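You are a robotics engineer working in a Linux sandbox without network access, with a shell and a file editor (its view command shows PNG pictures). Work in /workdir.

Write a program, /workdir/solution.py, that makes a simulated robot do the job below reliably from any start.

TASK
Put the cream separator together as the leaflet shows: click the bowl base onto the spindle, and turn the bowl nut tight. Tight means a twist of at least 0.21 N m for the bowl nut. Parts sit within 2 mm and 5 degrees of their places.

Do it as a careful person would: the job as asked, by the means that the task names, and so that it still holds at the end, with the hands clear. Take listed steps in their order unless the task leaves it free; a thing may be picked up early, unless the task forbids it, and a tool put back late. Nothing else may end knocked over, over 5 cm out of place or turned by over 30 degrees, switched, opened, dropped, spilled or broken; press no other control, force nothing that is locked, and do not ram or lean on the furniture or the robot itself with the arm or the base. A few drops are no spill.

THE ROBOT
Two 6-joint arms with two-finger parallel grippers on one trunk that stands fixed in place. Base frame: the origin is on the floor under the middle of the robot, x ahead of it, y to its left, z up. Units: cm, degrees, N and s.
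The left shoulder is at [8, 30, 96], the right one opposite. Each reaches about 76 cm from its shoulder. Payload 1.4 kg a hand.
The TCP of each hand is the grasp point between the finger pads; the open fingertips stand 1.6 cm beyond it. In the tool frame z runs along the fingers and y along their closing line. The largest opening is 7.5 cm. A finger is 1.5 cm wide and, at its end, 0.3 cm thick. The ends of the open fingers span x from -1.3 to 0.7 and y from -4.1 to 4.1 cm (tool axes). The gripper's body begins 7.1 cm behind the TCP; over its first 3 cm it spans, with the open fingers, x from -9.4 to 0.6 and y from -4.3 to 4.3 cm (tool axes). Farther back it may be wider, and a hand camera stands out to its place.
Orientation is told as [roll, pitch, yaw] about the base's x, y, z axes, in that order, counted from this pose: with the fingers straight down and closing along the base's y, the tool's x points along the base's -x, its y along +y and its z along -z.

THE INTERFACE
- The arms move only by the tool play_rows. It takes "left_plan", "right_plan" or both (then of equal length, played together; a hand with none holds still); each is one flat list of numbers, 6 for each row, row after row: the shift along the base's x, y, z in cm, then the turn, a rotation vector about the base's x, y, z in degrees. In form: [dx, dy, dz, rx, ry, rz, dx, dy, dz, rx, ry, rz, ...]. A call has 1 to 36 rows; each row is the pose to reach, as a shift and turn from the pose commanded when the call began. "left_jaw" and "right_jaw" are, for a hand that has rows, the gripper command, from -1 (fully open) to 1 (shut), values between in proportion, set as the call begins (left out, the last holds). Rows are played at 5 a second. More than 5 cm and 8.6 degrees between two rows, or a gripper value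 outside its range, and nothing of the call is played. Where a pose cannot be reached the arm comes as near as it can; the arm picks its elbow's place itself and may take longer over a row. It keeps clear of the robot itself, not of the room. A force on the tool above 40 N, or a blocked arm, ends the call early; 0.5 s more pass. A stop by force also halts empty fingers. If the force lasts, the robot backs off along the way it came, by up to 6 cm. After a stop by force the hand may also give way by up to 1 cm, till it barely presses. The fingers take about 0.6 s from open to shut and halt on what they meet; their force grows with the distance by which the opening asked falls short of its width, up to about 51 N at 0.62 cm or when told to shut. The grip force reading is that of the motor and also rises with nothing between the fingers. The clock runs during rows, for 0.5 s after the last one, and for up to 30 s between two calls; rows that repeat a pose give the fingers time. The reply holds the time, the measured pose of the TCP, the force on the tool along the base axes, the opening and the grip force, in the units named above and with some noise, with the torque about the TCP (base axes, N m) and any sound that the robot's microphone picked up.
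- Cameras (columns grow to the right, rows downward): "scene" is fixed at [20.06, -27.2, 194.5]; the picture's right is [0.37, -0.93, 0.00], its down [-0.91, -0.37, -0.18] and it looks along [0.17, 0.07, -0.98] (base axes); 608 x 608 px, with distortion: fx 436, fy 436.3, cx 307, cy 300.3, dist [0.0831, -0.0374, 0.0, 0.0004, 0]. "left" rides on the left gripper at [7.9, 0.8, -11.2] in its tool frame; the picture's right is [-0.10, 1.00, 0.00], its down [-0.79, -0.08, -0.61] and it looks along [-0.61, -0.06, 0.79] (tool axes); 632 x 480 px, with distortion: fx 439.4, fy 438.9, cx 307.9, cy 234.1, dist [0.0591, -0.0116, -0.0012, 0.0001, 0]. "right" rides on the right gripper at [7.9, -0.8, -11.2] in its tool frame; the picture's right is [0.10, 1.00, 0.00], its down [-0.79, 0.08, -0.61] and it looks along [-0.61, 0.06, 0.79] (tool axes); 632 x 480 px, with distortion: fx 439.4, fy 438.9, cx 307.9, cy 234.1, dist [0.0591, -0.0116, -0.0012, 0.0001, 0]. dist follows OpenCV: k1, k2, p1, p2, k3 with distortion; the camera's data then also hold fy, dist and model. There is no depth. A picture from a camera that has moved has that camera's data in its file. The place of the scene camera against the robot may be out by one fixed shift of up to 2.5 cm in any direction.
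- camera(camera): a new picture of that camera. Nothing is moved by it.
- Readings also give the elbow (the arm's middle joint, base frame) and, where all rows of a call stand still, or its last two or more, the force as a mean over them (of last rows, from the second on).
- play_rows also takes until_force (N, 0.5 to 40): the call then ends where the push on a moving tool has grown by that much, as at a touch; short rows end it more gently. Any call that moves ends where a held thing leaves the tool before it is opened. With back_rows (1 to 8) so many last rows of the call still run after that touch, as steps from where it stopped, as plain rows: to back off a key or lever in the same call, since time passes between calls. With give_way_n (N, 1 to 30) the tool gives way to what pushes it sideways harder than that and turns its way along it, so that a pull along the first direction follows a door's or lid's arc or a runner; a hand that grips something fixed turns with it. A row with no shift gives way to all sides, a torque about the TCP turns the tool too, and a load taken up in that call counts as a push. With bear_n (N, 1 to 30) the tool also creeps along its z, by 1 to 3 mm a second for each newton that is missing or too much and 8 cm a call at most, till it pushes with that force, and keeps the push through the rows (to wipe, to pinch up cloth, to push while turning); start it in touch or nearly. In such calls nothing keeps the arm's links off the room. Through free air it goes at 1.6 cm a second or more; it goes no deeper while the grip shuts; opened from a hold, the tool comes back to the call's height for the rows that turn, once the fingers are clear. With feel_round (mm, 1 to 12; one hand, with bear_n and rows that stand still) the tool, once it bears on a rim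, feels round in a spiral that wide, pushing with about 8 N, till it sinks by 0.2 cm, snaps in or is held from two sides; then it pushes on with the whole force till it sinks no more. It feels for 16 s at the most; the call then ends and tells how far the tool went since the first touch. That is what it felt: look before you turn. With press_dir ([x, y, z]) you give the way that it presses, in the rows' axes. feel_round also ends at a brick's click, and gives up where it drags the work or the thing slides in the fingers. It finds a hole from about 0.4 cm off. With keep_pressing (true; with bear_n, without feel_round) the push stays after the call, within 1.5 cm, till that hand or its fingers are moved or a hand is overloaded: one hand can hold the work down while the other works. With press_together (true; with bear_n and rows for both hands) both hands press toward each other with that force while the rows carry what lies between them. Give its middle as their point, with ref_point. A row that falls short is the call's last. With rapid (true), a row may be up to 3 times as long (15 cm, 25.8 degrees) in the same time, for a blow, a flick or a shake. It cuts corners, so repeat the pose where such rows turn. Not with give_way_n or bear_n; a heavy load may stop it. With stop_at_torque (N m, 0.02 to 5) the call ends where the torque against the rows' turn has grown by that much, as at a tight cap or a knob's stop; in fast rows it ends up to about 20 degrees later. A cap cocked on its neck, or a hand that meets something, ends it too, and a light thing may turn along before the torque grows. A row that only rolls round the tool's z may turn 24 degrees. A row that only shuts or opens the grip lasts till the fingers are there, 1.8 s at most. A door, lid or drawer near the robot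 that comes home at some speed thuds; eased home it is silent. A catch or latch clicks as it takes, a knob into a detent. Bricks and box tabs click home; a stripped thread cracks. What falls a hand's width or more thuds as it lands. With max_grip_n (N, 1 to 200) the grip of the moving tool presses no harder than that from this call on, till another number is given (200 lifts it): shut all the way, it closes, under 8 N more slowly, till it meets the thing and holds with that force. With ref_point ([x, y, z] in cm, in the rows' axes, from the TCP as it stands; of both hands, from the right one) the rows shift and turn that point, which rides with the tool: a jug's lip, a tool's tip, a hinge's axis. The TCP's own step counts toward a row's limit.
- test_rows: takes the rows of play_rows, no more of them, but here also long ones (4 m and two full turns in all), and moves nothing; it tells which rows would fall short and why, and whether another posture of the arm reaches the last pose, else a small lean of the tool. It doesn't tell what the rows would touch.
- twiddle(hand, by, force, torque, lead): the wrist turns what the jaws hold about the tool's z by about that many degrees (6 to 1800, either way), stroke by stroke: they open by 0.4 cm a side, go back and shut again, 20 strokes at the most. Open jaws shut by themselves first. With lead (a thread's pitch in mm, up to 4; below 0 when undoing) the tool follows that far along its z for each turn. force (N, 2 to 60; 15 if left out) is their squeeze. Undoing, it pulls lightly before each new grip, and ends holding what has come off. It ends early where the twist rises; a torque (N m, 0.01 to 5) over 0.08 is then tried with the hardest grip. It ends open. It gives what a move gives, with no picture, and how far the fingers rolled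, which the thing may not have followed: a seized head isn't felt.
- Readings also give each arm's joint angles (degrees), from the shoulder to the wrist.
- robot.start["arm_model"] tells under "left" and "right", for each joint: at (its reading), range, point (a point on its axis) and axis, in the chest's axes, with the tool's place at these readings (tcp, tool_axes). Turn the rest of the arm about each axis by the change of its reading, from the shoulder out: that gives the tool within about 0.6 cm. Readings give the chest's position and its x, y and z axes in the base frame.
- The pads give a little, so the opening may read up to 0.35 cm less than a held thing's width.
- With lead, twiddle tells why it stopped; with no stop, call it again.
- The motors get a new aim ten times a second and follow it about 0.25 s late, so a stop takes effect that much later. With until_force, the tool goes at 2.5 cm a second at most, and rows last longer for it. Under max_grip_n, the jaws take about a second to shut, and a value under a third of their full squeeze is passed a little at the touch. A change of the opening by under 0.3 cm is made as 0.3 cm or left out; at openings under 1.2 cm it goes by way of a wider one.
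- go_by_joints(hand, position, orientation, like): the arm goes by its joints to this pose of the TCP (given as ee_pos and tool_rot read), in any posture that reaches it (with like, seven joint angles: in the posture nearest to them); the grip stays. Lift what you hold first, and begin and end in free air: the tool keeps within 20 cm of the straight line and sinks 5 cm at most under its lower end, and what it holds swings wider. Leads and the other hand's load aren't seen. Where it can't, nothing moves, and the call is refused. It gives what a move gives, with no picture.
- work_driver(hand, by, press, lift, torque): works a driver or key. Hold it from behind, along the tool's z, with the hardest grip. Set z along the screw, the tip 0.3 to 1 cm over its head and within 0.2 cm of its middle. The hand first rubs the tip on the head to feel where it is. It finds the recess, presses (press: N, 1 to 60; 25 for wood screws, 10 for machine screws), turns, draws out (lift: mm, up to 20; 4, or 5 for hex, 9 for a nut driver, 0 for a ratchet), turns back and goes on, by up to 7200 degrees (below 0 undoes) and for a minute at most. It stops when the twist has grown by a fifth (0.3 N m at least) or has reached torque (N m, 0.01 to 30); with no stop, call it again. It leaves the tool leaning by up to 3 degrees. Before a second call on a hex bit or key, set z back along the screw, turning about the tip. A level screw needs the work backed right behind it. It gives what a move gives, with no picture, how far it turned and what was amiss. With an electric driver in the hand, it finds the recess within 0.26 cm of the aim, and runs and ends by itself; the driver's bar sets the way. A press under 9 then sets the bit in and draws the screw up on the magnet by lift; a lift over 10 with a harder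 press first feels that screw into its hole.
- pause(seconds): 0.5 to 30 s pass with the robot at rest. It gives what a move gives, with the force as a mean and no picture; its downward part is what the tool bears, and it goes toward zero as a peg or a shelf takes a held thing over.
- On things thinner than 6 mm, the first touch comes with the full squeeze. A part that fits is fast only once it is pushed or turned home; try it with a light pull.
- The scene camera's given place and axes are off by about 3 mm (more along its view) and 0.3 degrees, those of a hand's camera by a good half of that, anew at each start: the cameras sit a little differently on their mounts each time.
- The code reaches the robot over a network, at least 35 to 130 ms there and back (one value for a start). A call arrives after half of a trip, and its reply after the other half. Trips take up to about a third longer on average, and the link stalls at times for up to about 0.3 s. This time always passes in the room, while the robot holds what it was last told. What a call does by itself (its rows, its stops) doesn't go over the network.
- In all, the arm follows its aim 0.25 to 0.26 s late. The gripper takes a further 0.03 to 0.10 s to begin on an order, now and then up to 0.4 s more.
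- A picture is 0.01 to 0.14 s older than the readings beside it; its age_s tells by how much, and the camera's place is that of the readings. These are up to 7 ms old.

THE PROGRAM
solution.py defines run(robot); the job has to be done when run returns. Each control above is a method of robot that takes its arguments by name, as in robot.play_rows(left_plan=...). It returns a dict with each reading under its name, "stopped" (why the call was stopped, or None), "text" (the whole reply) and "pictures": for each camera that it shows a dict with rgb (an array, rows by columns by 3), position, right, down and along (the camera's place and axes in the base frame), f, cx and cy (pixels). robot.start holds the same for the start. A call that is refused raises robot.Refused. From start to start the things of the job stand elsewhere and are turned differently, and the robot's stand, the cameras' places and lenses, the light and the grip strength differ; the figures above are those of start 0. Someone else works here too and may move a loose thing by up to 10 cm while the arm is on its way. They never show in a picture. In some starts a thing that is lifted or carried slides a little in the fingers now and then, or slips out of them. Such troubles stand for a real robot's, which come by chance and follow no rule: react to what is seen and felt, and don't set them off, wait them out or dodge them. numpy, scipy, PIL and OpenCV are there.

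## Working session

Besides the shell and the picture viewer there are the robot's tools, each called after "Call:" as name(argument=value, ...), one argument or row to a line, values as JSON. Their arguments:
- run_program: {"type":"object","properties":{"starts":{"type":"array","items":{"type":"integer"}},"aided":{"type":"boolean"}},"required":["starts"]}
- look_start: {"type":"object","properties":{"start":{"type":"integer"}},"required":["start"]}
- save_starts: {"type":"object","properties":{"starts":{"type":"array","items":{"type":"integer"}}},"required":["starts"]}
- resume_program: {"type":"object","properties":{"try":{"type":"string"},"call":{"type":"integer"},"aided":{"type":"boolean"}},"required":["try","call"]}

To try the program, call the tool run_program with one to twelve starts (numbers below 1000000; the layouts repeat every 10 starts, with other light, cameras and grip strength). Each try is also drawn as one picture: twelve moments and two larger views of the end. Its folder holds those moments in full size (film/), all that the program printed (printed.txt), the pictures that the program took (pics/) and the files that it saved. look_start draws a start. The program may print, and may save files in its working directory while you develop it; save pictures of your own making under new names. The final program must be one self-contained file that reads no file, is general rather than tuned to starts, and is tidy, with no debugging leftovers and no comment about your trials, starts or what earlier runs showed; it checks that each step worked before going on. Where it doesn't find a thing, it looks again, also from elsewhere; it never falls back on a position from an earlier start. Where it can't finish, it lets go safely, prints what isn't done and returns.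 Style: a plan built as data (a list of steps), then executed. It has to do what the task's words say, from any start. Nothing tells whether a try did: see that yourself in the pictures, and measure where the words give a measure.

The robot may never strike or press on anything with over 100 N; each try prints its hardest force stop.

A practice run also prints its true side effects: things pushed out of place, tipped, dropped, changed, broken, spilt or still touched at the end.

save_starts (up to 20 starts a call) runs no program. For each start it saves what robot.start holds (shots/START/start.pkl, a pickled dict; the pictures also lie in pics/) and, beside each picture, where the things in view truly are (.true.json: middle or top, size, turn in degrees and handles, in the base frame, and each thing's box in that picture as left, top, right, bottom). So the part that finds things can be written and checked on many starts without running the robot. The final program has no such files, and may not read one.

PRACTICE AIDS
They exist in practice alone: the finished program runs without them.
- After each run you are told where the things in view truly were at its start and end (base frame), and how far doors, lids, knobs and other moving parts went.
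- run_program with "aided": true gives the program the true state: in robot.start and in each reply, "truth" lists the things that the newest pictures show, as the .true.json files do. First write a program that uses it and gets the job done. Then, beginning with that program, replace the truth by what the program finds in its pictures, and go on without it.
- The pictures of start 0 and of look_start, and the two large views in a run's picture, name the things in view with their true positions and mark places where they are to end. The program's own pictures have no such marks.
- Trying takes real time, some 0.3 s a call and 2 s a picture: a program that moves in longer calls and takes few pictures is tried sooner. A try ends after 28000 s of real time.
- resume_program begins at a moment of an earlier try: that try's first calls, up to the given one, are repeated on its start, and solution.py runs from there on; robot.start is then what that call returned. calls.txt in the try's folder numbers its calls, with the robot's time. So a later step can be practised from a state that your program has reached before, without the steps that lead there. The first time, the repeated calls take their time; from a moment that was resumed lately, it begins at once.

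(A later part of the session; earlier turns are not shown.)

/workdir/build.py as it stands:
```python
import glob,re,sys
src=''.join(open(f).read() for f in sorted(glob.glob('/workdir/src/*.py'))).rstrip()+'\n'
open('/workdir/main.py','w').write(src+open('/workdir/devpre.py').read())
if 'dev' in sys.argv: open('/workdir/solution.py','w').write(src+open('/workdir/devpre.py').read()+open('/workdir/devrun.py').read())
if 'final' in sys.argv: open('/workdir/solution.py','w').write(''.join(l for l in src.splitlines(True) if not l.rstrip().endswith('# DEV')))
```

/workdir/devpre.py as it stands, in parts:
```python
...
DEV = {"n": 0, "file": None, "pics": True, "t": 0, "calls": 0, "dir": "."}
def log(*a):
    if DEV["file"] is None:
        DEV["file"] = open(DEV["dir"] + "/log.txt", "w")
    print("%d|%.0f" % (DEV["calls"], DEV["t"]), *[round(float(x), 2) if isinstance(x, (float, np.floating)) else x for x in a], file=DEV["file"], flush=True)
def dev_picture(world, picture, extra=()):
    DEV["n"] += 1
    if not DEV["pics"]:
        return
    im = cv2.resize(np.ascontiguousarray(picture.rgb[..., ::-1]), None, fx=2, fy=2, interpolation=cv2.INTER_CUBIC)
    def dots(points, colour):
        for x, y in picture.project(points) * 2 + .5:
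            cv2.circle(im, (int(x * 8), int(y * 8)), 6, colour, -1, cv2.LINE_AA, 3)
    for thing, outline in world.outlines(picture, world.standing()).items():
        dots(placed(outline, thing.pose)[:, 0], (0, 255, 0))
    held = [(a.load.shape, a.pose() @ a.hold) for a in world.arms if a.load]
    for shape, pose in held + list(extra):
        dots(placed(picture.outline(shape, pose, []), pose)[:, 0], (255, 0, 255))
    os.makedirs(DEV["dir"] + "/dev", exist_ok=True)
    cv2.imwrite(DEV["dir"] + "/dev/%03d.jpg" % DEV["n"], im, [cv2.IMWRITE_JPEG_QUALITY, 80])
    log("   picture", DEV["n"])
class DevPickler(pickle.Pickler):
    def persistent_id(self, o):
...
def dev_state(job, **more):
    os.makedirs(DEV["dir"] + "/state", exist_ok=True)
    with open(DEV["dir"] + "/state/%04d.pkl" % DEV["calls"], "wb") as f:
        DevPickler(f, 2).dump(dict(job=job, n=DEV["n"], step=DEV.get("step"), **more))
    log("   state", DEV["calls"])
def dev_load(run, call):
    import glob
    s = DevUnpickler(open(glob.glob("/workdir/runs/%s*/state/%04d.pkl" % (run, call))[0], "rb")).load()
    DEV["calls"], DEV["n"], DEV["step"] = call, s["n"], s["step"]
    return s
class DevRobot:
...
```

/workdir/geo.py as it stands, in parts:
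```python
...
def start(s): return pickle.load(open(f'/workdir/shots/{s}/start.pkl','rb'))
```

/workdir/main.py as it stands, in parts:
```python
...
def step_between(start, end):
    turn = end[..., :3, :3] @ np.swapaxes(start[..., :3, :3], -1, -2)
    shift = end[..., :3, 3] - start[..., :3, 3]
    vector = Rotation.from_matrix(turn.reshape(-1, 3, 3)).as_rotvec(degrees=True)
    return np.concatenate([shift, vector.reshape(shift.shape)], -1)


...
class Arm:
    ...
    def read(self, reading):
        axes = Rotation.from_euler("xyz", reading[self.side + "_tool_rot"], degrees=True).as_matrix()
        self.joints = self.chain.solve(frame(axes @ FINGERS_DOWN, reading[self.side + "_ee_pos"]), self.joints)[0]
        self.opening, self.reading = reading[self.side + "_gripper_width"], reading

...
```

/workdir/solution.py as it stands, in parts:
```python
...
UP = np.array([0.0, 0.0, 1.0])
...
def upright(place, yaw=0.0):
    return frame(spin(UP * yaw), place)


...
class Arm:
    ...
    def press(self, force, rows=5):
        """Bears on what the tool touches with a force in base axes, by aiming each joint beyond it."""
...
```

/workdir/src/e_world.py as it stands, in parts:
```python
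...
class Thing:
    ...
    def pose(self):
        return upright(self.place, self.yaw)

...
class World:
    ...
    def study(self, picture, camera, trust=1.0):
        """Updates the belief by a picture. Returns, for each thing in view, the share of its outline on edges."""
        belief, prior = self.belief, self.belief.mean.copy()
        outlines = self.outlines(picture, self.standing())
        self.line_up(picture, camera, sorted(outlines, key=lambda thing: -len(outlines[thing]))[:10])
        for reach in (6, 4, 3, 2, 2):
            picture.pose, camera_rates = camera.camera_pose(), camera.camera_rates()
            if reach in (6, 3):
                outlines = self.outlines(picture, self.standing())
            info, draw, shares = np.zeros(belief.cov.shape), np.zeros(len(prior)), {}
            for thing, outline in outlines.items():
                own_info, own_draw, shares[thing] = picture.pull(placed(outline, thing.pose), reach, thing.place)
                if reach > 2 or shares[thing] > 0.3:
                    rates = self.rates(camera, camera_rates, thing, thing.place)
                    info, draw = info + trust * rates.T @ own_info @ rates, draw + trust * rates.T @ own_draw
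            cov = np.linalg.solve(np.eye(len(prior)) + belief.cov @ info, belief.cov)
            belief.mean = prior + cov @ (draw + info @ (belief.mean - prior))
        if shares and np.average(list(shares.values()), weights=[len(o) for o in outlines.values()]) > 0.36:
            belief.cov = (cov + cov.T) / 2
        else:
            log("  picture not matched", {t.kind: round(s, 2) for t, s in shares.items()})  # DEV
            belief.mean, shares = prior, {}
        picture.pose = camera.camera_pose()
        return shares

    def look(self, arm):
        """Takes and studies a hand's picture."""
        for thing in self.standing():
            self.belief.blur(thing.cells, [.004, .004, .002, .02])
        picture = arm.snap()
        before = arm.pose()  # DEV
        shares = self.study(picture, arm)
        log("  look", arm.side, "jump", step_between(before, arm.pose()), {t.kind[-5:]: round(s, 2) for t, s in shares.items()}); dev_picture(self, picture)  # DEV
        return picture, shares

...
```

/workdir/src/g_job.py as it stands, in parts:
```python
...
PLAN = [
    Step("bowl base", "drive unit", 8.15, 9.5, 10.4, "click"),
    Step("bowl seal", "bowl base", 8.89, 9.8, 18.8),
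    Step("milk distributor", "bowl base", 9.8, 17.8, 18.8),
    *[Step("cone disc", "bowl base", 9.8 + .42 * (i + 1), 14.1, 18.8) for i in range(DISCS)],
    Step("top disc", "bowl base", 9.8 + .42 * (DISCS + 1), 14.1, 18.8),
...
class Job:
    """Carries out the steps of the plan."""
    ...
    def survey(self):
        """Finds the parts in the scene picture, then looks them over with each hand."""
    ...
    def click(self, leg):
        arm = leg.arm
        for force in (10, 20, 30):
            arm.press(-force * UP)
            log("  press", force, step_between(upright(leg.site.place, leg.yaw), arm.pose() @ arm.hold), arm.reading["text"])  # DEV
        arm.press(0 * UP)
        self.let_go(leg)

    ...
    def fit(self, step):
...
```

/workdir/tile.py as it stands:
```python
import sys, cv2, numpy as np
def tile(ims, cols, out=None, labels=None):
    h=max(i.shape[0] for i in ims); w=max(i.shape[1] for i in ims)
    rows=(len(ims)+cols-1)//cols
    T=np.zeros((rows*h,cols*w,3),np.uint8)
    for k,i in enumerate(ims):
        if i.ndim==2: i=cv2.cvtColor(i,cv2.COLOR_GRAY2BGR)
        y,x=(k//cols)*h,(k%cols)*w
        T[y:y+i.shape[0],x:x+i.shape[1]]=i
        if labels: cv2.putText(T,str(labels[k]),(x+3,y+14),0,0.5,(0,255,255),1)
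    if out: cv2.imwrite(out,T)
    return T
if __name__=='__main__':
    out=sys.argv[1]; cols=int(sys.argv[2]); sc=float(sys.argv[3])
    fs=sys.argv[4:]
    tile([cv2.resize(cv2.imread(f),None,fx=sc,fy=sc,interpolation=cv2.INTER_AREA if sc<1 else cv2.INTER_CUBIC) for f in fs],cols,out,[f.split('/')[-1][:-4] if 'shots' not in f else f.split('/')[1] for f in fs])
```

Call:
run_program(
  starts=[32],
)

```text
start 32: the program ran to its end; ended at 113 s after 47 calls; force stops 0; side effects: sep base is still touched; picture: runs/011_start32/film.png
truly, at the start (base frame, cm): bowl seal middle [43.5, -38.0, 76.2], turned -90.0 degrees; milk distributor middle [48.2, -12.0, 76.7], turned -88.0 degrees; cone disc middle [42.5, 23.4, 76.7], turned -89.0 degrees; cone disc middle [42.7, 15.2, 76.7], turned -89.0 degrees; cone disc middle [42.9, 7.0, 76.7], turned -89.0 degrees; cone disc middle [43.1, -1.2, 76.7], turned -89.0 degrees; cone disc middle [50.7, 23.6, 76.7], turned -89.0 degrees; cone disc middle [50.9, 15.4, 76.7], turned -89.0 degrees; cone disc middle [51.1, 7.2, 76.7], turned -89.0 degrees; top disc middle [51.3, -1.0, 77.6], turned -89.0 degrees; bowl hood middle [43.2, -48.2, 77.6], turned -121.0 degrees; bowl guard middle [54.4, -28.1, 76.7], turned -98.0 degrees; skim spout middle [67.4, 6.5, 75.2], turned 73.0 degrees; cream spout middle [70.6, -29.3, 75.2], turned -73.0 degrees; float chamber middle [57.5, -41.5, 76.2], turned -90.0 degrees; milk float middle [54.0, -57.5, 75.0], turned -101.0 degrees
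truly, at the end (base frame, cm): bowl seal middle [43.5, -38.0, 76.2], turned -90.0 degrees; milk distributor middle [48.2, -12.0, 76.7], turned -88.0 degrees; cone disc middle [42.5, 23.4, 76.7], turned -89.0 degrees; cone disc middle [42.7, 15.2, 76.7], turned -89.0 degrees; cone disc middle [42.9, 7.0, 76.7], turned -89.0 degrees; cone disc middle [43.1, -1.2, 76.7], turned -89.0 degrees; cone disc middle [50.7, 23.6, 76.7], turned -89.0 degrees; cone disc middle [50.9, 15.4, 76.7], turned -89.0 degrees; cone disc middle [51.1, 7.2, 76.7], turned -89.0 degrees; top disc middle [51.3, -1.0, 77.6], turned -89.0 degrees; bowl hood middle [43.2, -48.2, 77.6], turned -121.0 degrees; bowl guard middle [54.4, -28.1, 76.7], turned -98.0 degrees; skim spout middle [67.4, 6.5, 75.2], turned 73.0 degrees; cream spout middle [70.6, -29.3, 75.2], turned -73.0 degrees; float chamber middle [57.5, -41.5, 76.2], turned -90.0 degrees; milk float middle [54.0, -57.5, 75.0], turned -101.0 degrees
                                   ~~~~~~~^^^^^^
  File "solution.py", line 1535, in fit
    getattr(self, step.finish if leg.site is seat else "rest")(leg)
    ~~~~~~~~~~~~~~~~~~~~~~~~~~~~~~~~~~~~~~~~~~~~~~~~~~~~~~~~~~^^^^^
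  File "solution.py", line 1512, in click
    arm.press(-force * UP)
    ~~~~~~~~~^^^^^^^^^^^^^
  File "solution.py", line 978, in press
    self.send(aims)
    ~~~~~~~~~^^^^^^
  File "solution.py", line 914, in send
    raise Stopped(self.reading["stopped"])
<run_path>.Stopped: stopped in row 7 (right hand): the arm was blocked; the commanded pose is now the measured one

real 116 calls 47 pics 17
```

```bash
cd /workdir && cat runs/011_start32/log.txt | cut -c1-420 | grep -v picture
```

```text
0|0   route 1 -21.27
1|3   route 1 -21.56
3|6   route 1 -18.9
5|34   look left jump [ 0.33 -1.71 -0.06 -0.53 -2.51  0.16] {' disc': np.float64(0.62), 'butor': np.float64(0.58), ' tank': np.float64(0.64), 'peg': np.float64(0.8), ' unit': np.float64(0.71), 'spout': np.float64(0.69)}
5|34   route 1 -16.75
7|37   look left jump [ 0.3   0.95  0.06  0.55 -0.29  0.21] {' disc': np.float64(0.73), 'spout': np.float64(0.73), ' tank': np.float64(0.6), 'peg': np.float64(0.73), ' unit': np.float64(0.71)}
7|37   route 1 -16.79
9|39   look left jump [ 0.15 -0.03 -0.06 -0.21 -0.   -0.01] {' disc': np.float64(0.64), ' tank': np.float64(0.46), ' base': np.float64(0.3), ' unit': np.float64(0.56), 'spout': np.float64(0.69)}
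9|39   route 1 -16.75
11|42   look left jump [ 0.08  0.02  0.01  0.13 -0.03 -0.03] {' disc': np.float64(0.59), 'butor': np.float64(0.73), 'guard': np.float64(0.84), 'spout': np.float64(0.75), ' base': np.float64(0.4), ' unit': np.float64(0.61), 'amber': np.float64(0.66)}
11|42   route 1 -16.75
13|45   look left jump [ 0.12 -0.06 -0.04 -0.07  0.01  0.02] {' disc': np.float64(0.63), 'butor': np.float64(0.74), ' unit': np.float64(0.61)}
13|45   route 1 -18.85
14|48   route 1 -18.9
16|54   look right jump [ 0.95 -0.87 -0.24 -0.45  0.94 -2.48] {'butor': np.float64(0.8), ' disc': np.float64(0.61), ' unit': np.float64(0.69)}
16|54   route 1 -16.75
18|57   look right jump [-0.46  0.73  0.26  0.46  0.66  0.65] {' disc': np.float64(0.67), ' tank': np.float64(0.65), ' unit': np.float64(0.73), 'spout': np.float64(0.76)}
18|57   route 1 -16.96
20|60   look right jump [ 0.14  0.09 -0.15  0.37  0.07  0.13] {' disc': np.float64(0.81), 'butor': np.float64(0.74), 'guard': np.float64(0.95), 'spout': np.float64(0.72), ' seal': np.float64(0.88), 'stand': np.float64(0.87), ' base': np.float64(0.74), 'older': np.float64(0.89), ' unit': np.float64(0.76), 'amber': np.float64(0.69)}
20|60   route 1 -16.75
22|63   look right jump [ 0.09  0.07  0.12  0.09 -0.2  -0.05] {'guard': np.float64(0.99), 'spout': np.float64(0.76), 'opper': np.float64(0.87), 'older': np.float64(0.91), 'amber': np.float64(0.64)}
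22|63   route 1 -16.88
24|66   look right jump [ 0.11 -0.03 -0.08  0.06 -0.06  0.08] {'l nut': np.float64(0.97), 'guard': np.float64(0.95), 'spout': np.float64(0.72), ' seal': np.float64(0.92), 'stand': np.float64(0.89), ' base': np.float64(0.81), 'float': np.float64(0.66), ' hood': np.float64(0.78), 'amber': np.float64(0.7)}
24|66 top disc [51.48 -1.26 76.08] 0.0
24|66 peg [51.48 -1.26 73.99] 0.0
24|66 milk distributor [ 48.29 -12.27  73.98] -0.01
24|66 bowl nut [ 39.9  -58.55  74.  ] -0.0
24|66 bowl guard [ 54.54 -28.41  74.01] 0.02
24|66 cream spout [ 70.15 -27.73  73.99] -73.65
24|66 bowl seal [ 43.62 -38.35  76.01] -0.09
24|66 seal stand [ 43.58 -38.34  74.01] -180.18
24|66 milk tank [64.14 25.56 74.  ] -0.0
24|66 bowl base [ 42.27 -28.67  74.  ] 0.0
24|66 milk float [ 54.12 -57.92  74.  ] -0.0
24|66 bowl hood [ 43.28 -48.54  74.  ] -0.0
24|66 cone disc [43.27 -1.44 76.11] -0.0
24|66 peg [43.27 -1.44 74.01] -0.0
24|66 cone disc [42.7  23.23 76.09] 0.01
24|66 peg [42.7  23.25 73.99] 0.02
24|66 cone disc [42.92 14.97 76.11] 0.0
24|66 peg [42.91 15.   74.01] 0.0
24|66 cone disc [43.09  6.76 76.11] 0.0
24|66 peg [43.09  6.76 74.01] 0.0
24|66 tank stopper [ 69.3  -44.75  74.67] 0.0
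24|66 holder [ 69.29 -44.76  74.  ] 0.0
24|66 cone disc [51.29  6.95 76.09] 0.0
24|66 peg [51.29  6.95 73.99] 0.0
24|66 cone disc [51.12 15.16 76.1 ] 0.0
24|66 peg [51.12 15.16 74.  ] 0.0
24|66 cone disc [50.92 23.36 76.1 ] -0.0
24|66 peg [50.92 23.36 74.  ] -0.0
24|66 drive unit [ 58.64 -13.3   73.99] 0.11
24|66 skim spout [66.69  3.64 74.  ] 72.29
24|66 float chamber [ 57.67 -41.91  74.01] -0.0
24|66    state 24
24|66   plan bowl base [ 42.27 -28.67  74.  ] 6 5 direct 0.6 [np.float64(0.6)]
24|66 LEG bowl base right 30 0 swing -2.08 2.42 to [ 58.64 -13.3   82.15]
25|69   route 1 -11.2
27|74    settle [ 0.05 -0.06  0.  ] err [ 0.13 -0.25  0.39 -0.39  0.15  0.25] bias [0. 0. 0. 0. 0. 0.]
28|74   look right jump [ 0.08 -0.17  0.11 -0.06 -0.21 -0.34] {'butor': np.float64(0.8), 'guard': np.float64(0.91), 'spout': np.float64(0.73), ' seal': np.float64(0.99), ' base': np.float64(0.81), 'opper': np.float64(0.91), 'older': np.float64(0.95), ' unit': np.float64(0.82), 'amber': np.float64(0.7)}
28|74   aim 0 0.27
29|77    settle [ 0.02 -0.11 -0.12] err [ 0.29 -0.21 -0.04  0.18  0.35  0.31] bias [0. 0. 0. 0. 0. 0.]
30|77   look right jump [ 0.   -0.02 -0.02  0.    0.01 -0.02] {'butor': np.float64(0.78), 'guard': np.float64(0.94), 'spout': np.float64(0.77), ' seal': np.float64(0.99), ' base': np.float64(0.65), 'opper': np.float64(0.91), 'older': np.float64(0.96), ' unit': np.float64(0.83), 'amber': np.float64(0.71)}
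30|77   aim 1 0.11
31|81   down [-0.04 -0.03 -0.13  0.14  0.08  0.13] [0.1, 1.5, 1.6]
32|84   shut [-0.07 -0.03 -0.18  0.13  0.18  0.13] 1.5 49.8
34|87   look right jump [-0.06  0.04 -0.07  0.01  0.1   0.05] {'butor': np.float64(0.78), 'guard': np.float64(0.96), ' seal': np.float64(0.95), 'stand': np.float64(0.93), 'opper': np.float64(0.91), 'older': np.float64(0.95), ' unit': np.float64(0.77), 'spout': np.float64(0.73), 'amber': np.float64(0.72)}
34|87   load 0.62 moved [-0.03 -0.04  0.02  0.18 -0.49 -0.08] tilt 1.07 opening 1.5
34|87   route 1 0.08
36|93    settle [-0.54 -0.21 -0.81] err [-0.07 -1.    0.5  -1.   -0.24  0.06] bias [0. 0. 0. 0. 0. 0.]
37|95    settle [-0.26 -0.12 -0.21] err [ 0.11  0.13 -0.55 -0.08  0.23  0.17] bias [-0.06 -0.8   0.4  -0.8  -0.19  0.05]
38|95   look right jump [ 0.01 -0.28 -0.13 -0.07  0.14 -0.32] {'spout': np.float64(0.71), ' tank': np.float64(0.56), ' unit': np.float64(0.56)}
38|95   load 0.64 moved [ 0.02  0.   -0.03 -0.03  0.09  0.02] tilt 0.69 opening 1.5
38|95   aim 0 0.42
39|98    settle [-0.33 -0.02 -0.29] err [-0.02 -0.09 -0.29 -0.31  0.11 -0.16] bias [-0.06 -0.8   0.4  -0.8  -0.19  0.05]
40|101    settle [0.08 0.02 0.04] err [-0.01 -0.22  0.47 -0.22 -0.04 -0.  ] bias [-0.08 -0.88  0.17 -1.05 -0.1  -0.08]
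41|103    settle [ 0.03 -0.03 -0.04] err [ 0.1  -0.21  0.31 -0.18  0.16  0.01] bias [-0.08 -1.01  0.46 -1.18 -0.12 -0.08]
42|103   look right jump [ 0.01 -0.   -0.01  0.   -0.   -0.  ] {'spout': np.float64(0.73), ' tank': np.float64(0.66), ' unit': np.float64(0.65)}
42|103   load 0.64 moved [-0.    0.01 -0.   -0.07 -0.17  0.04] tilt 0.31 opening 1.5
42|103   aim 1 0.04
43|106   lower -0.3 [ 0.1  -0.08  0.01  0.23 -0.44 -0.01] [-1.9, -0.7, 2.6] 
44|106   look right jump [ 0.03  0.03  0.09  0.02 -0.08 -0.01] {'spout': np.float64(0.68), ' tank': np.float64(0.62), ' unit': np.float64(0.59)}
44|106   load 0.67 moved [ 0.03 -0.01 -0.05  0.09  0.01 -0.05] tilt 0.57 opening 1.5
44|106   lowered [ 0.05  0.    0.22  0.25 -0.51 -0.01]
44|106    state 44
45|109   press 10 [-0.1  -0.07 -0.14  0.13 -0.03  0.09] time_s: 108.6
left_ee_pos: [14.81, 5.3, 104.04]
left_tool_rot: [0.0, -10.4, -70.0]
left_ft_force: [-0.1, 0.1, 0.7]
left_mean force: [0.4, -0.25, 0.38]
left_torque: [0.01, 0.02, 0.0]
left_gripper_width: 7.5
left_gripper_force: 0.0
left_joint angles: [70.4, -0.6, 0.0, 90.4, 79.8, 90.1, 0.3]
left_elbow: [6.6, 28.4, 122.39]
right_ee_pos: [58.51, -12.5, 88.24]
right_tool_rot: [-1.6, -30.7, 22.7]
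right_ft_force: [-0.6, 0.4, 9.2]
right_mean force: [-0.82, -0.52, 9.73]
right_torque: [-0.05, -0.06, -0.01]
right_gripper_width: 1.5
right_gripper_force: 50.4
right_joint angles: [18.6, 48.3, 0.0, 60.9, 40.0, 89.5, -3.5]
right_elbow: [26.59, -23.11, 113.51]
right joints allow a turn about the tool's z of: [120.0, -110.0]
chest position: [-0.04, 0.01, 96.0]
chest axes: [[1.0, 0.0, 0.0002], [0.0, 1.0, 0.0], [-0.0002, 0.0, 1.0]]
46|111    HEARD ['heard: snap']
46|111   press 20 [-0.64 -0.19 -0.73 -0.2   1.01  0.13] time_s: 110.6
left_ee_pos: [14.81, 5.3, 104.04]
left_tool_rot: [0.0, -10.4, -70.0]
left_ft_force: [-0.2, -0.6, 0.4]
left_mean force: [0.42, -0.43, 0.12]
left_torque: [-0.01, 0.04, -0.01]
left_gripper_width: 7.5
left_gripper_force: 0.0
left_joint angles: [70.4, -0.6, 0.0, 90.4, 79.8, 90.1, 0.3]
left_elbow: [6.6, 28.4, 122.39]
right_ee_pos: [58.08, -12.59, 87.63]
right_tool_rot: [-1.5, -29.6, 22.7]
right_ft_force: [-0.4, -0.2, 20.4]
right_mean force: [-0.65, -0.42, 20.13]
right_torque: [0.07, -0.12, -0.04]
right_gripper_width: 1.5
right_gripper_force: 50.4
right_joint angles: [18.6, 48.6, 0.0, 61.5, 40.3, 89.5, -3.5]
right_elbow: [26.6, -23.0, 113.5]
right joints allow a turn about the tool's z of: [120.0, -110.0]
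chest position: [-0.06, 0.02, 96.0]
chest axes: [[1.0, 0.0, 0.0004], [0.0, 1.0, -0.0001], [-0.0004, 0.0001, 1.0]]
heard: snap
47|112    STOPPED stopped in row 7 (right hand): the arm was blocked; the commanded pose is now the measured one
47|112 Traceback (most recent call last):
  File "solution.py", line 1607, in run
    DEV["step"] = i; dev_state(job); job.fit(step)
                                     ~~~~~~~^^^^^^
  File "solution.py", line 1535, in fit
    getattr(self, step.finish if leg.site is seat else "rest")(leg)
    ~~~~~~~~~~~~~~~~~~~~~~~~~~~~~~~~~~~~~~~~~~~~~~~~~~~~~~~~~~^^^^^
  File "solution.py", line 1512, in click
    arm.press(-force * UP)
    ~~~~~~~~~^^^^^^^^^^^^^
  File "solution.py", line 978, in press
    self.send(aims)
    ~~~~~~~~~^^^^^^
  File "solution.py", line 914, in send
    raise Stopped(self.reading["stopped"])
<run_path>.Stopped: stopped in row 7 (right hand): the arm was blocked; the commanded pose is now the measured one
```

```bash
cd /workdir && D=runs/011_start32/dev; python3 tile.py v/t.jpg 2 0.6 $D/013.jpg $D/014.jpg $D/016.jpg $D/017.jpg
cat > devlog.py <<'E'
E
rm devlog.py
python3 - <<'E'
s=open('/workdir/src/e_world.py').read()
s=s.replace('''{t.kind[-5:]: round(s, 2) for t, s in shares.items()}); dev''','''dev_shares(shares)); dev''').replace('''{t.kind: round(s, 2) for t, s in shares.items()})''','dev_shares(shares))')
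open('/workdir/src/e_world.py','w').write(s)
s=open('/workdir/devpre.py').read()
s=s.replace('def dev_picture','''def dev_shares(shares):
    return " ".join("%s%d" % (t.kind.split()[0 if "spout" in t.kind or "top" == t.kind[:3] else -1][:4], s * 100) for t, s in shares.items())
def dev_picture''')
s=s.replace('''    log("   picture", DEV["n"])\n''','').replace('print("%d|%.0f" % (DEV["calls"], DEV["t"])','print("%d|p%d" % (DEV["calls"], DEV["n"])')
open('/workdir/devpre.py','w').write(s)
s=open('/workdir/src/e_world.py').read()
s=s.replace('''log("  look", arm.side, "jump", step_between(before, arm.pose()), dev_shares(shares)); dev_picture(self, picture)''','''dev_picture(self, picture); log("  look", arm.side, "jump", step_between(before, arm.pose()), dev_shares(shares))''')
open('/workdir/src/e_world.py','w').write(s)
E
```

```text
(no output)
```

View /workdir/v/t.jpg

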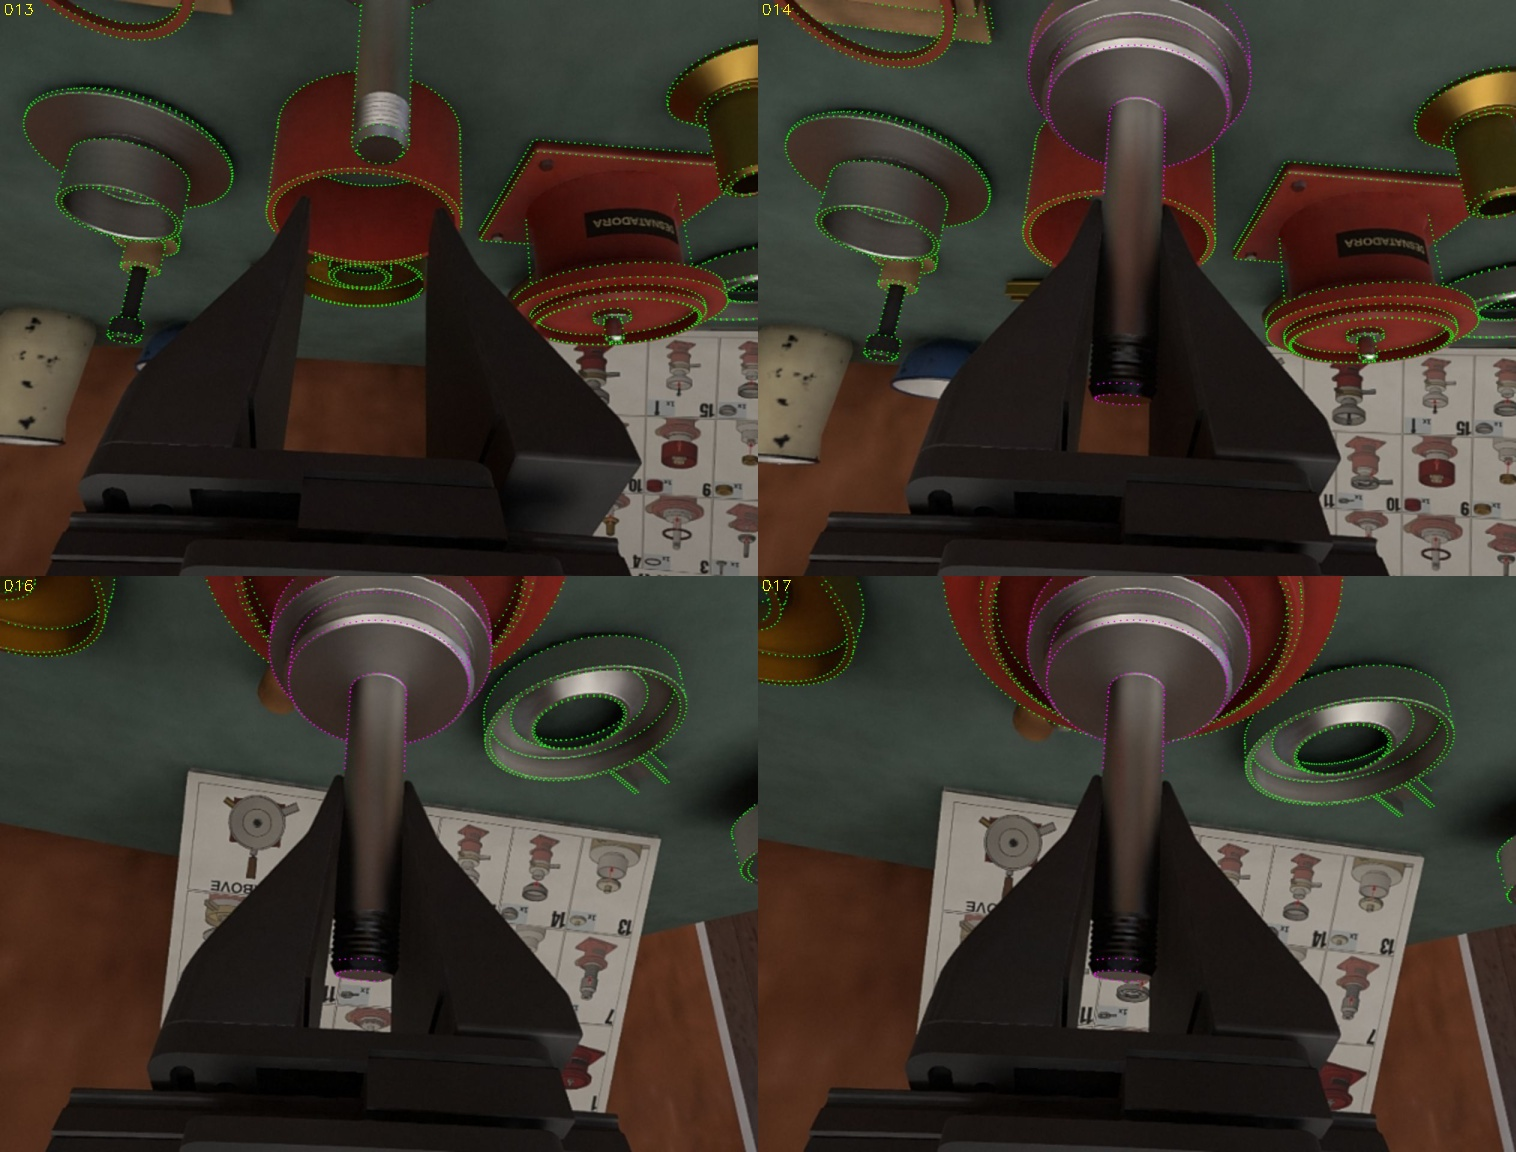

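```bash
cd /workdir && python3 - <<'E'
s=open('/workdir/src/g_job.py').read()
i=s.index("        for force in (10, 20, 30):"); j=s.index("        arm.press(0 * UP)")
s=s[:i]+'''        for force in (8, 14, 19, 23, 27, 30, 34):
            try:
                arm.press(-force * UP)
            except Stopped:
                break
            log("  press", force, step_between(upright(leg.site.place, leg.yaw), arm.pose() @ arm.hold), arm.reading[arm.side + "_ft_force"])  # DEV
            if "heard" in arm.reading["text"]:
                break
'''+s[j:]
open('/workdir/src/g_job.py','w').write(s)
E
cat > devrun.py <<'E'
def run(robot):
    resumed = robot.start.get("time_s", 0) > 1
    robot = DEV["robot"] = DevRobot(robot); t = time.time()
    cfg = {}; exec(open("/workdir/cfg.py").read(), globals(), cfg)
    try:
        first = 0
        if resumed:
            s = dev_load(*cfg["RESUME"]); job, first = s["job"], s["step"]
            if "resume" in cfg:
                first = cfg["resume"](robot, job, s)
        else:
            job = Job(robot); job.survey()
        for i, step in list(enumerate(PLAN))[first:cfg.get("LAST", 99)]:
            DEV["step"] = i; dev_state(job); job.fit(step)
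    except Exception:
        log(traceback.format_exc()); print(traceback.format_exc()[-200:])
    print("real", round(time.time() - t), "calls", DEV["calls"], "pics", DEV["n"])
E
echo 'LAST=12' > cfg.py; python3 build.py dev
```

```text
(no output)
```

Call:
run_program(
  starts=[32],
)

```text
start 32: the program ran to its end; ended at 385 s after 176 calls; force stops 0; side effects: none; picture: runs/012_start32/film.png
truly, at the start (base frame, cm): bowl seal middle [43.5, -38.0, 76.2], turned -90.0 degrees; milk distributor middle [48.2, -12.0, 76.7], turned -88.0 degrees; cone disc middle [42.5, 23.4, 76.7], turned -89.0 degrees; cone disc middle [42.7, 15.2, 76.7], turned -89.0 degrees; cone disc middle [42.9, 7.0, 76.7], turned -89.0 degrees; cone disc middle [43.1, -1.2, 76.7], turned -89.0 degrees; cone disc middle [50.7, 23.6, 76.7], turned -89.0 degrees; cone disc middle [50.9, 15.4, 76.7], turned -89.0 degrees; cone disc middle [51.1, 7.2, 76.7], turned -89.0 degrees; top disc middle [51.3, -1.0, 77.6], turned -89.0 degrees; bowl hood middle [43.2, -48.2, 77.6], turned -121.0 degrees; bowl guard middle [54.4, -28.1, 76.7], turned -98.0 degrees; skim spout middle [67.4, 6.5, 75.2], turned 73.0 degrees; cream spout middle [70.6, -29.3, 75.2], turned -73.0 degrees; float chamber middle [57.5, -41.5, 76.2], turned -90.0 degrees; milk float middle [54.0, -57.5, 75.0], turned -101.0 degrees
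truly, at the end (base frame, cm): bowl seal middle [59.7, -12.6, 84.1], turned -37.0 degrees; milk distributor middle [58.5, -13.0, 87.1], turned -88.0 degrees; cone disc middle [42.5, 23.4, 76.7], turned -89.0 degrees; cone disc middle [42.7, 15.2, 76.7], turned -89.0 degrees; cone disc middle [58.6, -13.0, 85.9], turned -119.0 degrees; cone disc middle [58.6, -13.0, 85.4], turned -108.0 degrees; cone disc middle [50.7, 23.6, 76.7], turned -89.0 degrees; cone disc middle [50.9, 15.4, 76.7], turned -89.0 degrees; cone disc middle [51.1, 7.2, 76.7], turned -89.0 degrees; top disc middle [51.3, -1.0, 77.6], turned -89.0 degrees; bowl hood middle [43.2, -48.2, 77.6], turned -121.0 degrees; bowl guard middle [54.4, -28.1, 76.7], turned -98.0 degrees; skim spout middle [67.4, 6.5, 75.2], turned 73.0 degrees; cream spout middle [70.6, -29.3, 75.2], turned -73.0 degrees; float chamber middle [57.5, -41.5, 76.2], turned -90.0 degrees; milk float middle [54.0, -57.5, 75.0], turned -101.0 degrees
.look(arm))
    ~~~~~^^^^^^^^^^^^^^^^^^^^^^^
  File "solution.py", line 1462, in check
    raise Trouble(f"the {thing.kind} is not where it was")
<run_path>.Trouble: the cone disc is not where it was

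real 399 calls 176 pics 48
```

```bash
cd /workdir && cat > lg.sh <<'E'
#!/bin/bash
# lg.sh run from to : short log
awk -F'|' -v a=${2:-0} -v b=${3:-99999} '$1+0>=a && $1+0<=b' runs/$1*/log.txt | grep -v -E "route 1 |state|plan " | sed -e 's/  */ /g' -e 's/\[ /[/g' -e 's/0\././g' | cut -c1-${W:-150}
E
chmod +x lg.sh; ./lg.sh 012 44 176 | grep -v settle
```

```text
44|p16 look right jump [.01 -.02 -.01 .01 .01 .02] crea88 tank71 unit61 skim72
44|p16 load .68 moved [-. . .01 -.01 -.17 .01] tilt .27 opening 1.5
44|p16 aim 1 .06
45|p16 lower -.3 [.04 -.08 .03 .09 -.36 -.12] [-.4, .1, .6] 
46|p17 look right jump [.03 .02 .09 .04 -.05 .01] crea71 tank60 unit57 skim70
46|p17 load .64 moved [-. -.01 -.02 .05 -.29 -.03] tilt .76 opening 1.5
46|p17 lowered [.04 . .19 .28 -.71 -.14]
47|p17 press 8 [-.07 -.1 -.12 .08 -.23 -.16] [-2.4, .0, 6.2]
48|p17 press 14 [-.26 -.08 -.29 .05 .07 -.01] [-1.5, -.3, 12.5]
49|p17 HEARD ['heard: snap']
49|p17 press 19 [-.47 -.1 -.58 -.06 .57 .03] [.6, -.7, 18.8]
53|p18 look right jump [.05 -. .03 .05 -.05 -.06] tank69 base80 skim60
53|p18 left .81 [-. .01 . ] .79 [.02 .04 .09 .43 -.61 -.11]
53|p18 LEG bowl seal right 45 0 swing -17.48 2.45 to [58.64 -13.34 82.89]
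54|p18 route 3 -.81
58|p19 look right jump [.08 -.1 -.01 -.05 -.03 .04] guar94 crea61 seal99 stan71 hood73 stop83 cham77
58|p19 aim 0 .41
61|p20 look right jump [.01 . .01 -. .02 . ] guar87 crea50 seal99 stan67 hood65 stop87 cham74
61|p20 aim 1 .04
62|p20 down [-.07 -.03 -.02 -.05 -.12 .07] [.2, -.3, -.1]
63|p20 shut [.04 -.18 .03 -.3 -.88 -.28] 2.95 5.6
65|p21 look right jump [-.02 -.01 -.04 .01 .02 -.02] guar79 crea60 stan22 hood61 cham65
65|p21 load .27 moved [.03 -. .01 .03 1.21 -.04] tilt 1.69 opening 2.95
65|p21 route 2 .11
68|p22 look right jump [.01 .01 .01 .02 -.04 -.03] base81 skim56
68|p22 load .43 moved [.07 .08 -.08 .08 .95 .09] tilt .36 opening 2.95
68|p22 aim 0 .3
72|p23 look right jump [. -. .01 .01 -.02 -.02] base81 skim54
72|p23 load .43 moved [.03 -.01 -.06 -.14 .34 .08] tilt .48 opening 2.95
72|p23 aim 1 .13
77|p24 look right jump [-.01 .02 -. . -. .01] base83 skim63
77|p24 load .42 moved [.02 .03 -.05 .15 .31 -.01] tilt .39 opening 2.95
77|p24 aim 2 .11
78|p24 lower 7.36 [.05 .03 7.29 -.19 -.02 -.11] [.2, -.3, .6] 
79|p24 lower 4.8 [-.03 .03 4.79 -.18 .1 -.13] [-1.0, .5, 2.1] 
80|p24 lower 2.25 [-.03 .05 2.25 -.19 .11 -.13] [-.2, .4, 1.3] 
81|p24 lower -.3 [.63 .17 .92 .41 -1.67 -.17] [-2.0, -.5, 3.0] 
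82|p25 look right jump [-.02 .14 .07 .08 -.03 .09] crea35 base81 unit41 skim50
82|p25 load .44 moved [.13 -.01 .02 .13 2.17 -.2 ] tilt .53 opening 6.15
82|p25 lowered [.52 .36 .96 -.38 .36 . ]
85|p26 look right jump [. -.03 -.04 -.03 .07 -. ] seal41 base52 unit37 skim44
85|p26 left .41 [-.04 -.04 -.07] .56 [-.29 -.09 -.12 1.37 -4.2 . ]
85|p26 LEG milk distributor right 40 0 swing -2.69 2.47 to [58.63 -13.36 83.8 ]
86|p26 route 28 .33
89|p27 look right jump [.01 -.03 . .02 -.03 -.04] top79 dist83 crea81 seal28 tank73 base51 disc95 disc75 unit65 skim70
89|p27 aim 0 .15
90|p27 down [. -.16 -.12 -.03 .19 -.02] [1.0, .5, -.3]
91|p27 shut [-.04 -.13 -.19 -.06 .28 .08] 2.25 49.4
93|p28 look right jump [-.04 .02 -.08 -.01 .05 .04] top73 crea76 seal20 tank79 base23 disc85 disc76 unit61 skim66
93|p28 load .86 moved [.03 -.01 .05 .1 .52 -.08] tilt .98 opening 2.25
93|p28 route 3 .05
97|p29 look right jump [.01 -.07 -.05 -.11 .05 -.06] tank72 skim67
97|p29 load .85 moved [.02 -. -.04 -.03 .44 .03] tilt .85 opening 2.25
97|p29 aim 0 .25
100|p30 look right jump [. -.01 -. -.01 . -.01] tank72 skim63
100|p30 load .86 moved [-. -. . .01 -.06 -.01] tilt .1 opening 2.25
100|p30 aim 1 .08
101|p30 lower 6.67 [.01 -.09 6.91 .01 -.16 . ] [1.4, -.2, -.4] 
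102|p30 lower 4.35 [.05 -.05 4.61 -.08 .02 . ] [-.1, .9, .3] 
103|p30 lower 2.02 [.07 -.1 2.23 -.08 .03 .01] [-.5, .4, -.3] 
104|p30 lower -.3 [.15 -.08 1. . -.37 -.05] [-2.0, -.9, 7.8] 
105|p31 look right jump [-.01 .03 .04 .11 -.07 .02] crea15 seal24 base56 unit24 skim64
105|p31 load .85 moved [.08 -.02 -.04 .19 1.68 -.17] tilt 1.2 opening 2.25
105|p31 lowered [.05 -.03 1.13 -.56 1.06 -.02]
108|p32 look right jump [-.02 -.04 -.06 -.06 .02 -.03] dist37 base74 skim68
108|p32 left .37 [. .01 .01] .75 [.2 .13 .64 1.4 -2.01 -.02]
108|p32 LEG cone disc right 45 0 swing 2.61 2.48 to [58.63 -13.37 84.22]
109|p32 route 3 -.06
112|p33 look right jump [. .01 -.01 .01 -.14 -.02] top88 tank68 disc88 peg37 disc73 disc80 disc82 peg25 disc78 disc72 peg36 disc69 unit55 skim73
112|p33 aim 0 .33
115|p34 look right jump [-.01 .01 -.01 . -.03 . ] top88 tank74 disc88 peg30 disc76 disc81 disc83 peg28 disc74 disc71 peg40 disc64 unit47 skim74
115|p34 aim 1 .05
116|p34 down [.12 . .07 .06 -.21 .06] [.5, -1.0, .0]
117|p34 shut [.12 -.01 .06 .06 -.21 .06] 4.84 22.2
119|p35 look right jump [-.05 .02 -.06 -.04 .02 .05] top78 tank73 peg4 disc64 disc71 disc72 peg19 disc86 disc66 unit38 skim76
119|p35 load .74 moved [.01 -.01 .11 -.1 -.33 .08] tilt .28 opening 4.84
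119|p35 route 3 .0
122|p36 look right jump [.05 -.08 .03 .02 -.04 -.08] dist34 base88 skim61
122|p36 load .8 moved [-.01 . .05 -.08 .54 .08] tilt .75 opening 4.84
122|p36 aim 0 .24
130|p37 look right jump [-. .01 -. .01 -.01 -. ] dist34 base91 skim67
130|p37 load .79 moved [-.01 -. .02 -. -.16 . ] tilt .54 opening 4.84
130|p37 aim 1 .17
134|p38 look right jump [.01 -. .01 -. -.02 -.03] dist34 base85 skim71
134|p38 load .79 moved [-.01 . .02 -.03 .02 .03] tilt .17 opening 4.84
134|p38 aim 2 .1
135|p38 lower 6.36 [.09 -.01 6.45 -.16 -.07 -.01] [-.2, -.3, .7] 
136|p38 lower 4.14 [.14 -.1 4.26 -.07 -.46 -.18] [.3, -.6, 1.0] 
137|p38 lower 1.92 [.16 -.1 2.06 -.19 -.18 -.17] [.4, .7, .9] 
138|p38 lower -.3 [.29 -. .62 -.04 -.87 -.21] [-2.4, -1.5, 5.7] 
139|p39 look right jump [-.01 .06 .03 -.02 -.12 .06] dist34 crea68 seal26 base82 unit42 skim59
139|p39 load .96 moved [.02 . -.01 .18 -1.97 -.18] tilt 2.9 opening 4.84
139|p39 lowered [.19 .12 .74 .47 -2.86 -.09]
142|p40 look right jump [-.05 .11 -.07 .01 .05 .1 ] dist20 seal32 base37 disc51 unit46 skim49
142|p40 left .52 [.1 . .15] .69 [.05 -.05 .58 .81 -2.07 -.12]
142|p40 LEG cone disc right 45 0 swing -4.69 -7.54 to [58.63 -13.34 84.64]
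143|p40 route 20 .11
146|p41 look right jump [.09 -.07 -.01 -.05 -.05 -.08] top81 tank59 disc81 disc81 peg26 disc93 peg30 disc76 peg17 disc85 disc59 skim73
146|p41 aim 0 .11
147|p41 down [.12 -.2 .02 .14 .07 .2 ] [-.5, -.6, .7]
148|p41 shut [.12 -.14 -.09 .13 .07 .1 ] 4.83 22.1
150|p42 look right jump [-.05 .01 -.06 -.02 .04 .05] top48 tank50 peg5 disc69 disc64 peg30 peg4 disc56 peg26 disc68 skim73
150|p42 load .78 moved [.05 -. .07 .06 .34 -.06] tilt .39 opening 4.83
150|p42 route 3 .0
153|p43 look right jump [.02 -.1 . -.05 .03 -.06] dist44 base61 skim35
153|p43 load .8 moved [-.04 -.01 .05 .06 -.12 -.06] tilt .36 opening 4.83
153|p43 aim 0 .15
155|p44 look right jump [.01 -.01 .03 .02 -.02 -.02] dist37 base87 skim59
155|p44 load .82 moved [-.03 . .03 .11 -.49 -.11] tilt .81 opening 4.83
155|p44 aim 1 .12
157|p45 look right jump [.01 . .01 .01 -.01 -.02] dist38 base85 skim63
157|p45 load .83 moved [-.02 -. .03 -.01 .2 .02] tilt .26 opening 4.83
157|p45 aim 2 .1
158|p45 lower 6.04 [.23 -.08 6.13 .05 .02 -.05] [.2, .1, .2] 
159|p45 lower 3.93 [-.03 -.13 4.01 .04 .02 -.04] [.1, -.3, .7] 
160|p45 lower 1.81 [.16 -.12 1.88 .13 -.06 -.06] [.0, .5, .2] 
161|p45 lower -.3 [.3 -.08 .8 .29 -.84 -.15] [-2.9, -.2, 5.7] 
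162|p46 look right jump [-. .1 .02 -.01 -.17 .11] dist33 crea61 seal31 base85 disc51 unit38 skim63
162|p46 load .89 moved [-.01 .01 .02 -.06 -.12 .04] tilt 1.16 opening 4.83
162|p46 lowered [.32 .07 .91 .45 -1.07 -.01]
165|p47 look right jump [-.04 -.02 -.08 -.03 .1 -.01] dist31 crea78 seal27 base55 disc83 disc18 unit58 skim55
165|p47 left .19 [-. -. .] .68 [-.05 .02 .63 .66 -2.16 -.01]
165|p47 LEG cone disc right 45 0 swing -.58 -7.54 to [58.61 -13.35 85.06]
166|p47 route 3 .09
176|p48 look right jump [.08 -.01 .04 .05 .01 -.08] tank71 disc76 disc86 disc77
176|p48 Traceback (most recent call last):
```

```bash
cd /workdir && D=runs/012_start32/dev; python3 tile.py v/t.jpg 3 0.5 $D/020.jpg $D/021.jpg $D/024.jpg $D/025.jpg $D/026.jpg $D/031.jpg $D/037.jpg $D/047.jpg $D/048.jpg; ./lg.sh 012 166 175
```

```text
166|p47 route 3 .09
168|p47 settle [-2.1 -4.56 3.63] err [1. 1. -1. 1. 1. 1.] bias [-.03 -.11 .04 -.32 -.14 -.03]
169|p47 settle [-2.18 -4.36 4.58] err [1. 1. -1. -1. 1. 1.] bias [.77 .69 -.76 .48 .66 .77]
170|p47 settle [-2.14 -4. 5.03] err [1. 1. -1. -1. 1. 1.] bias [1.37 1.29 -1.36 -.12 1.26 1.37]
171|p47 settle [-1.72 -3.69 5.76] err [1. 1. -1. -1. 1. 1.] bias [1.77 1.69 -1.76 -.52 1.66 1.77]
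172|p47 settle [-1.85 -3.42 6.08] err [1. 1. -1. -1. 1. 1.] bias [2.12 2.04 -2.11 -.87 2.01 2.12]
173|p47 settle [-1.58 -3.19 6.59] err [1. 1. -1. -1. 1. 1.] bias [2.47 2.39 -2.46 -1.22 2.36 2.47]
174|p47 settle [-1.61 -2.86 7.07] err [.95 1. -1. -1. 1. 1. ] bias [2.82 2.74 -2.81 -1.57 2.71 2.82]
175|p47 settle [-1.53 -2.67 7.38] err [.79 1. -1. -1. 1. 1. ] bias [3.15 3.09 -3.16 -1.92 3.06 3.17]
```

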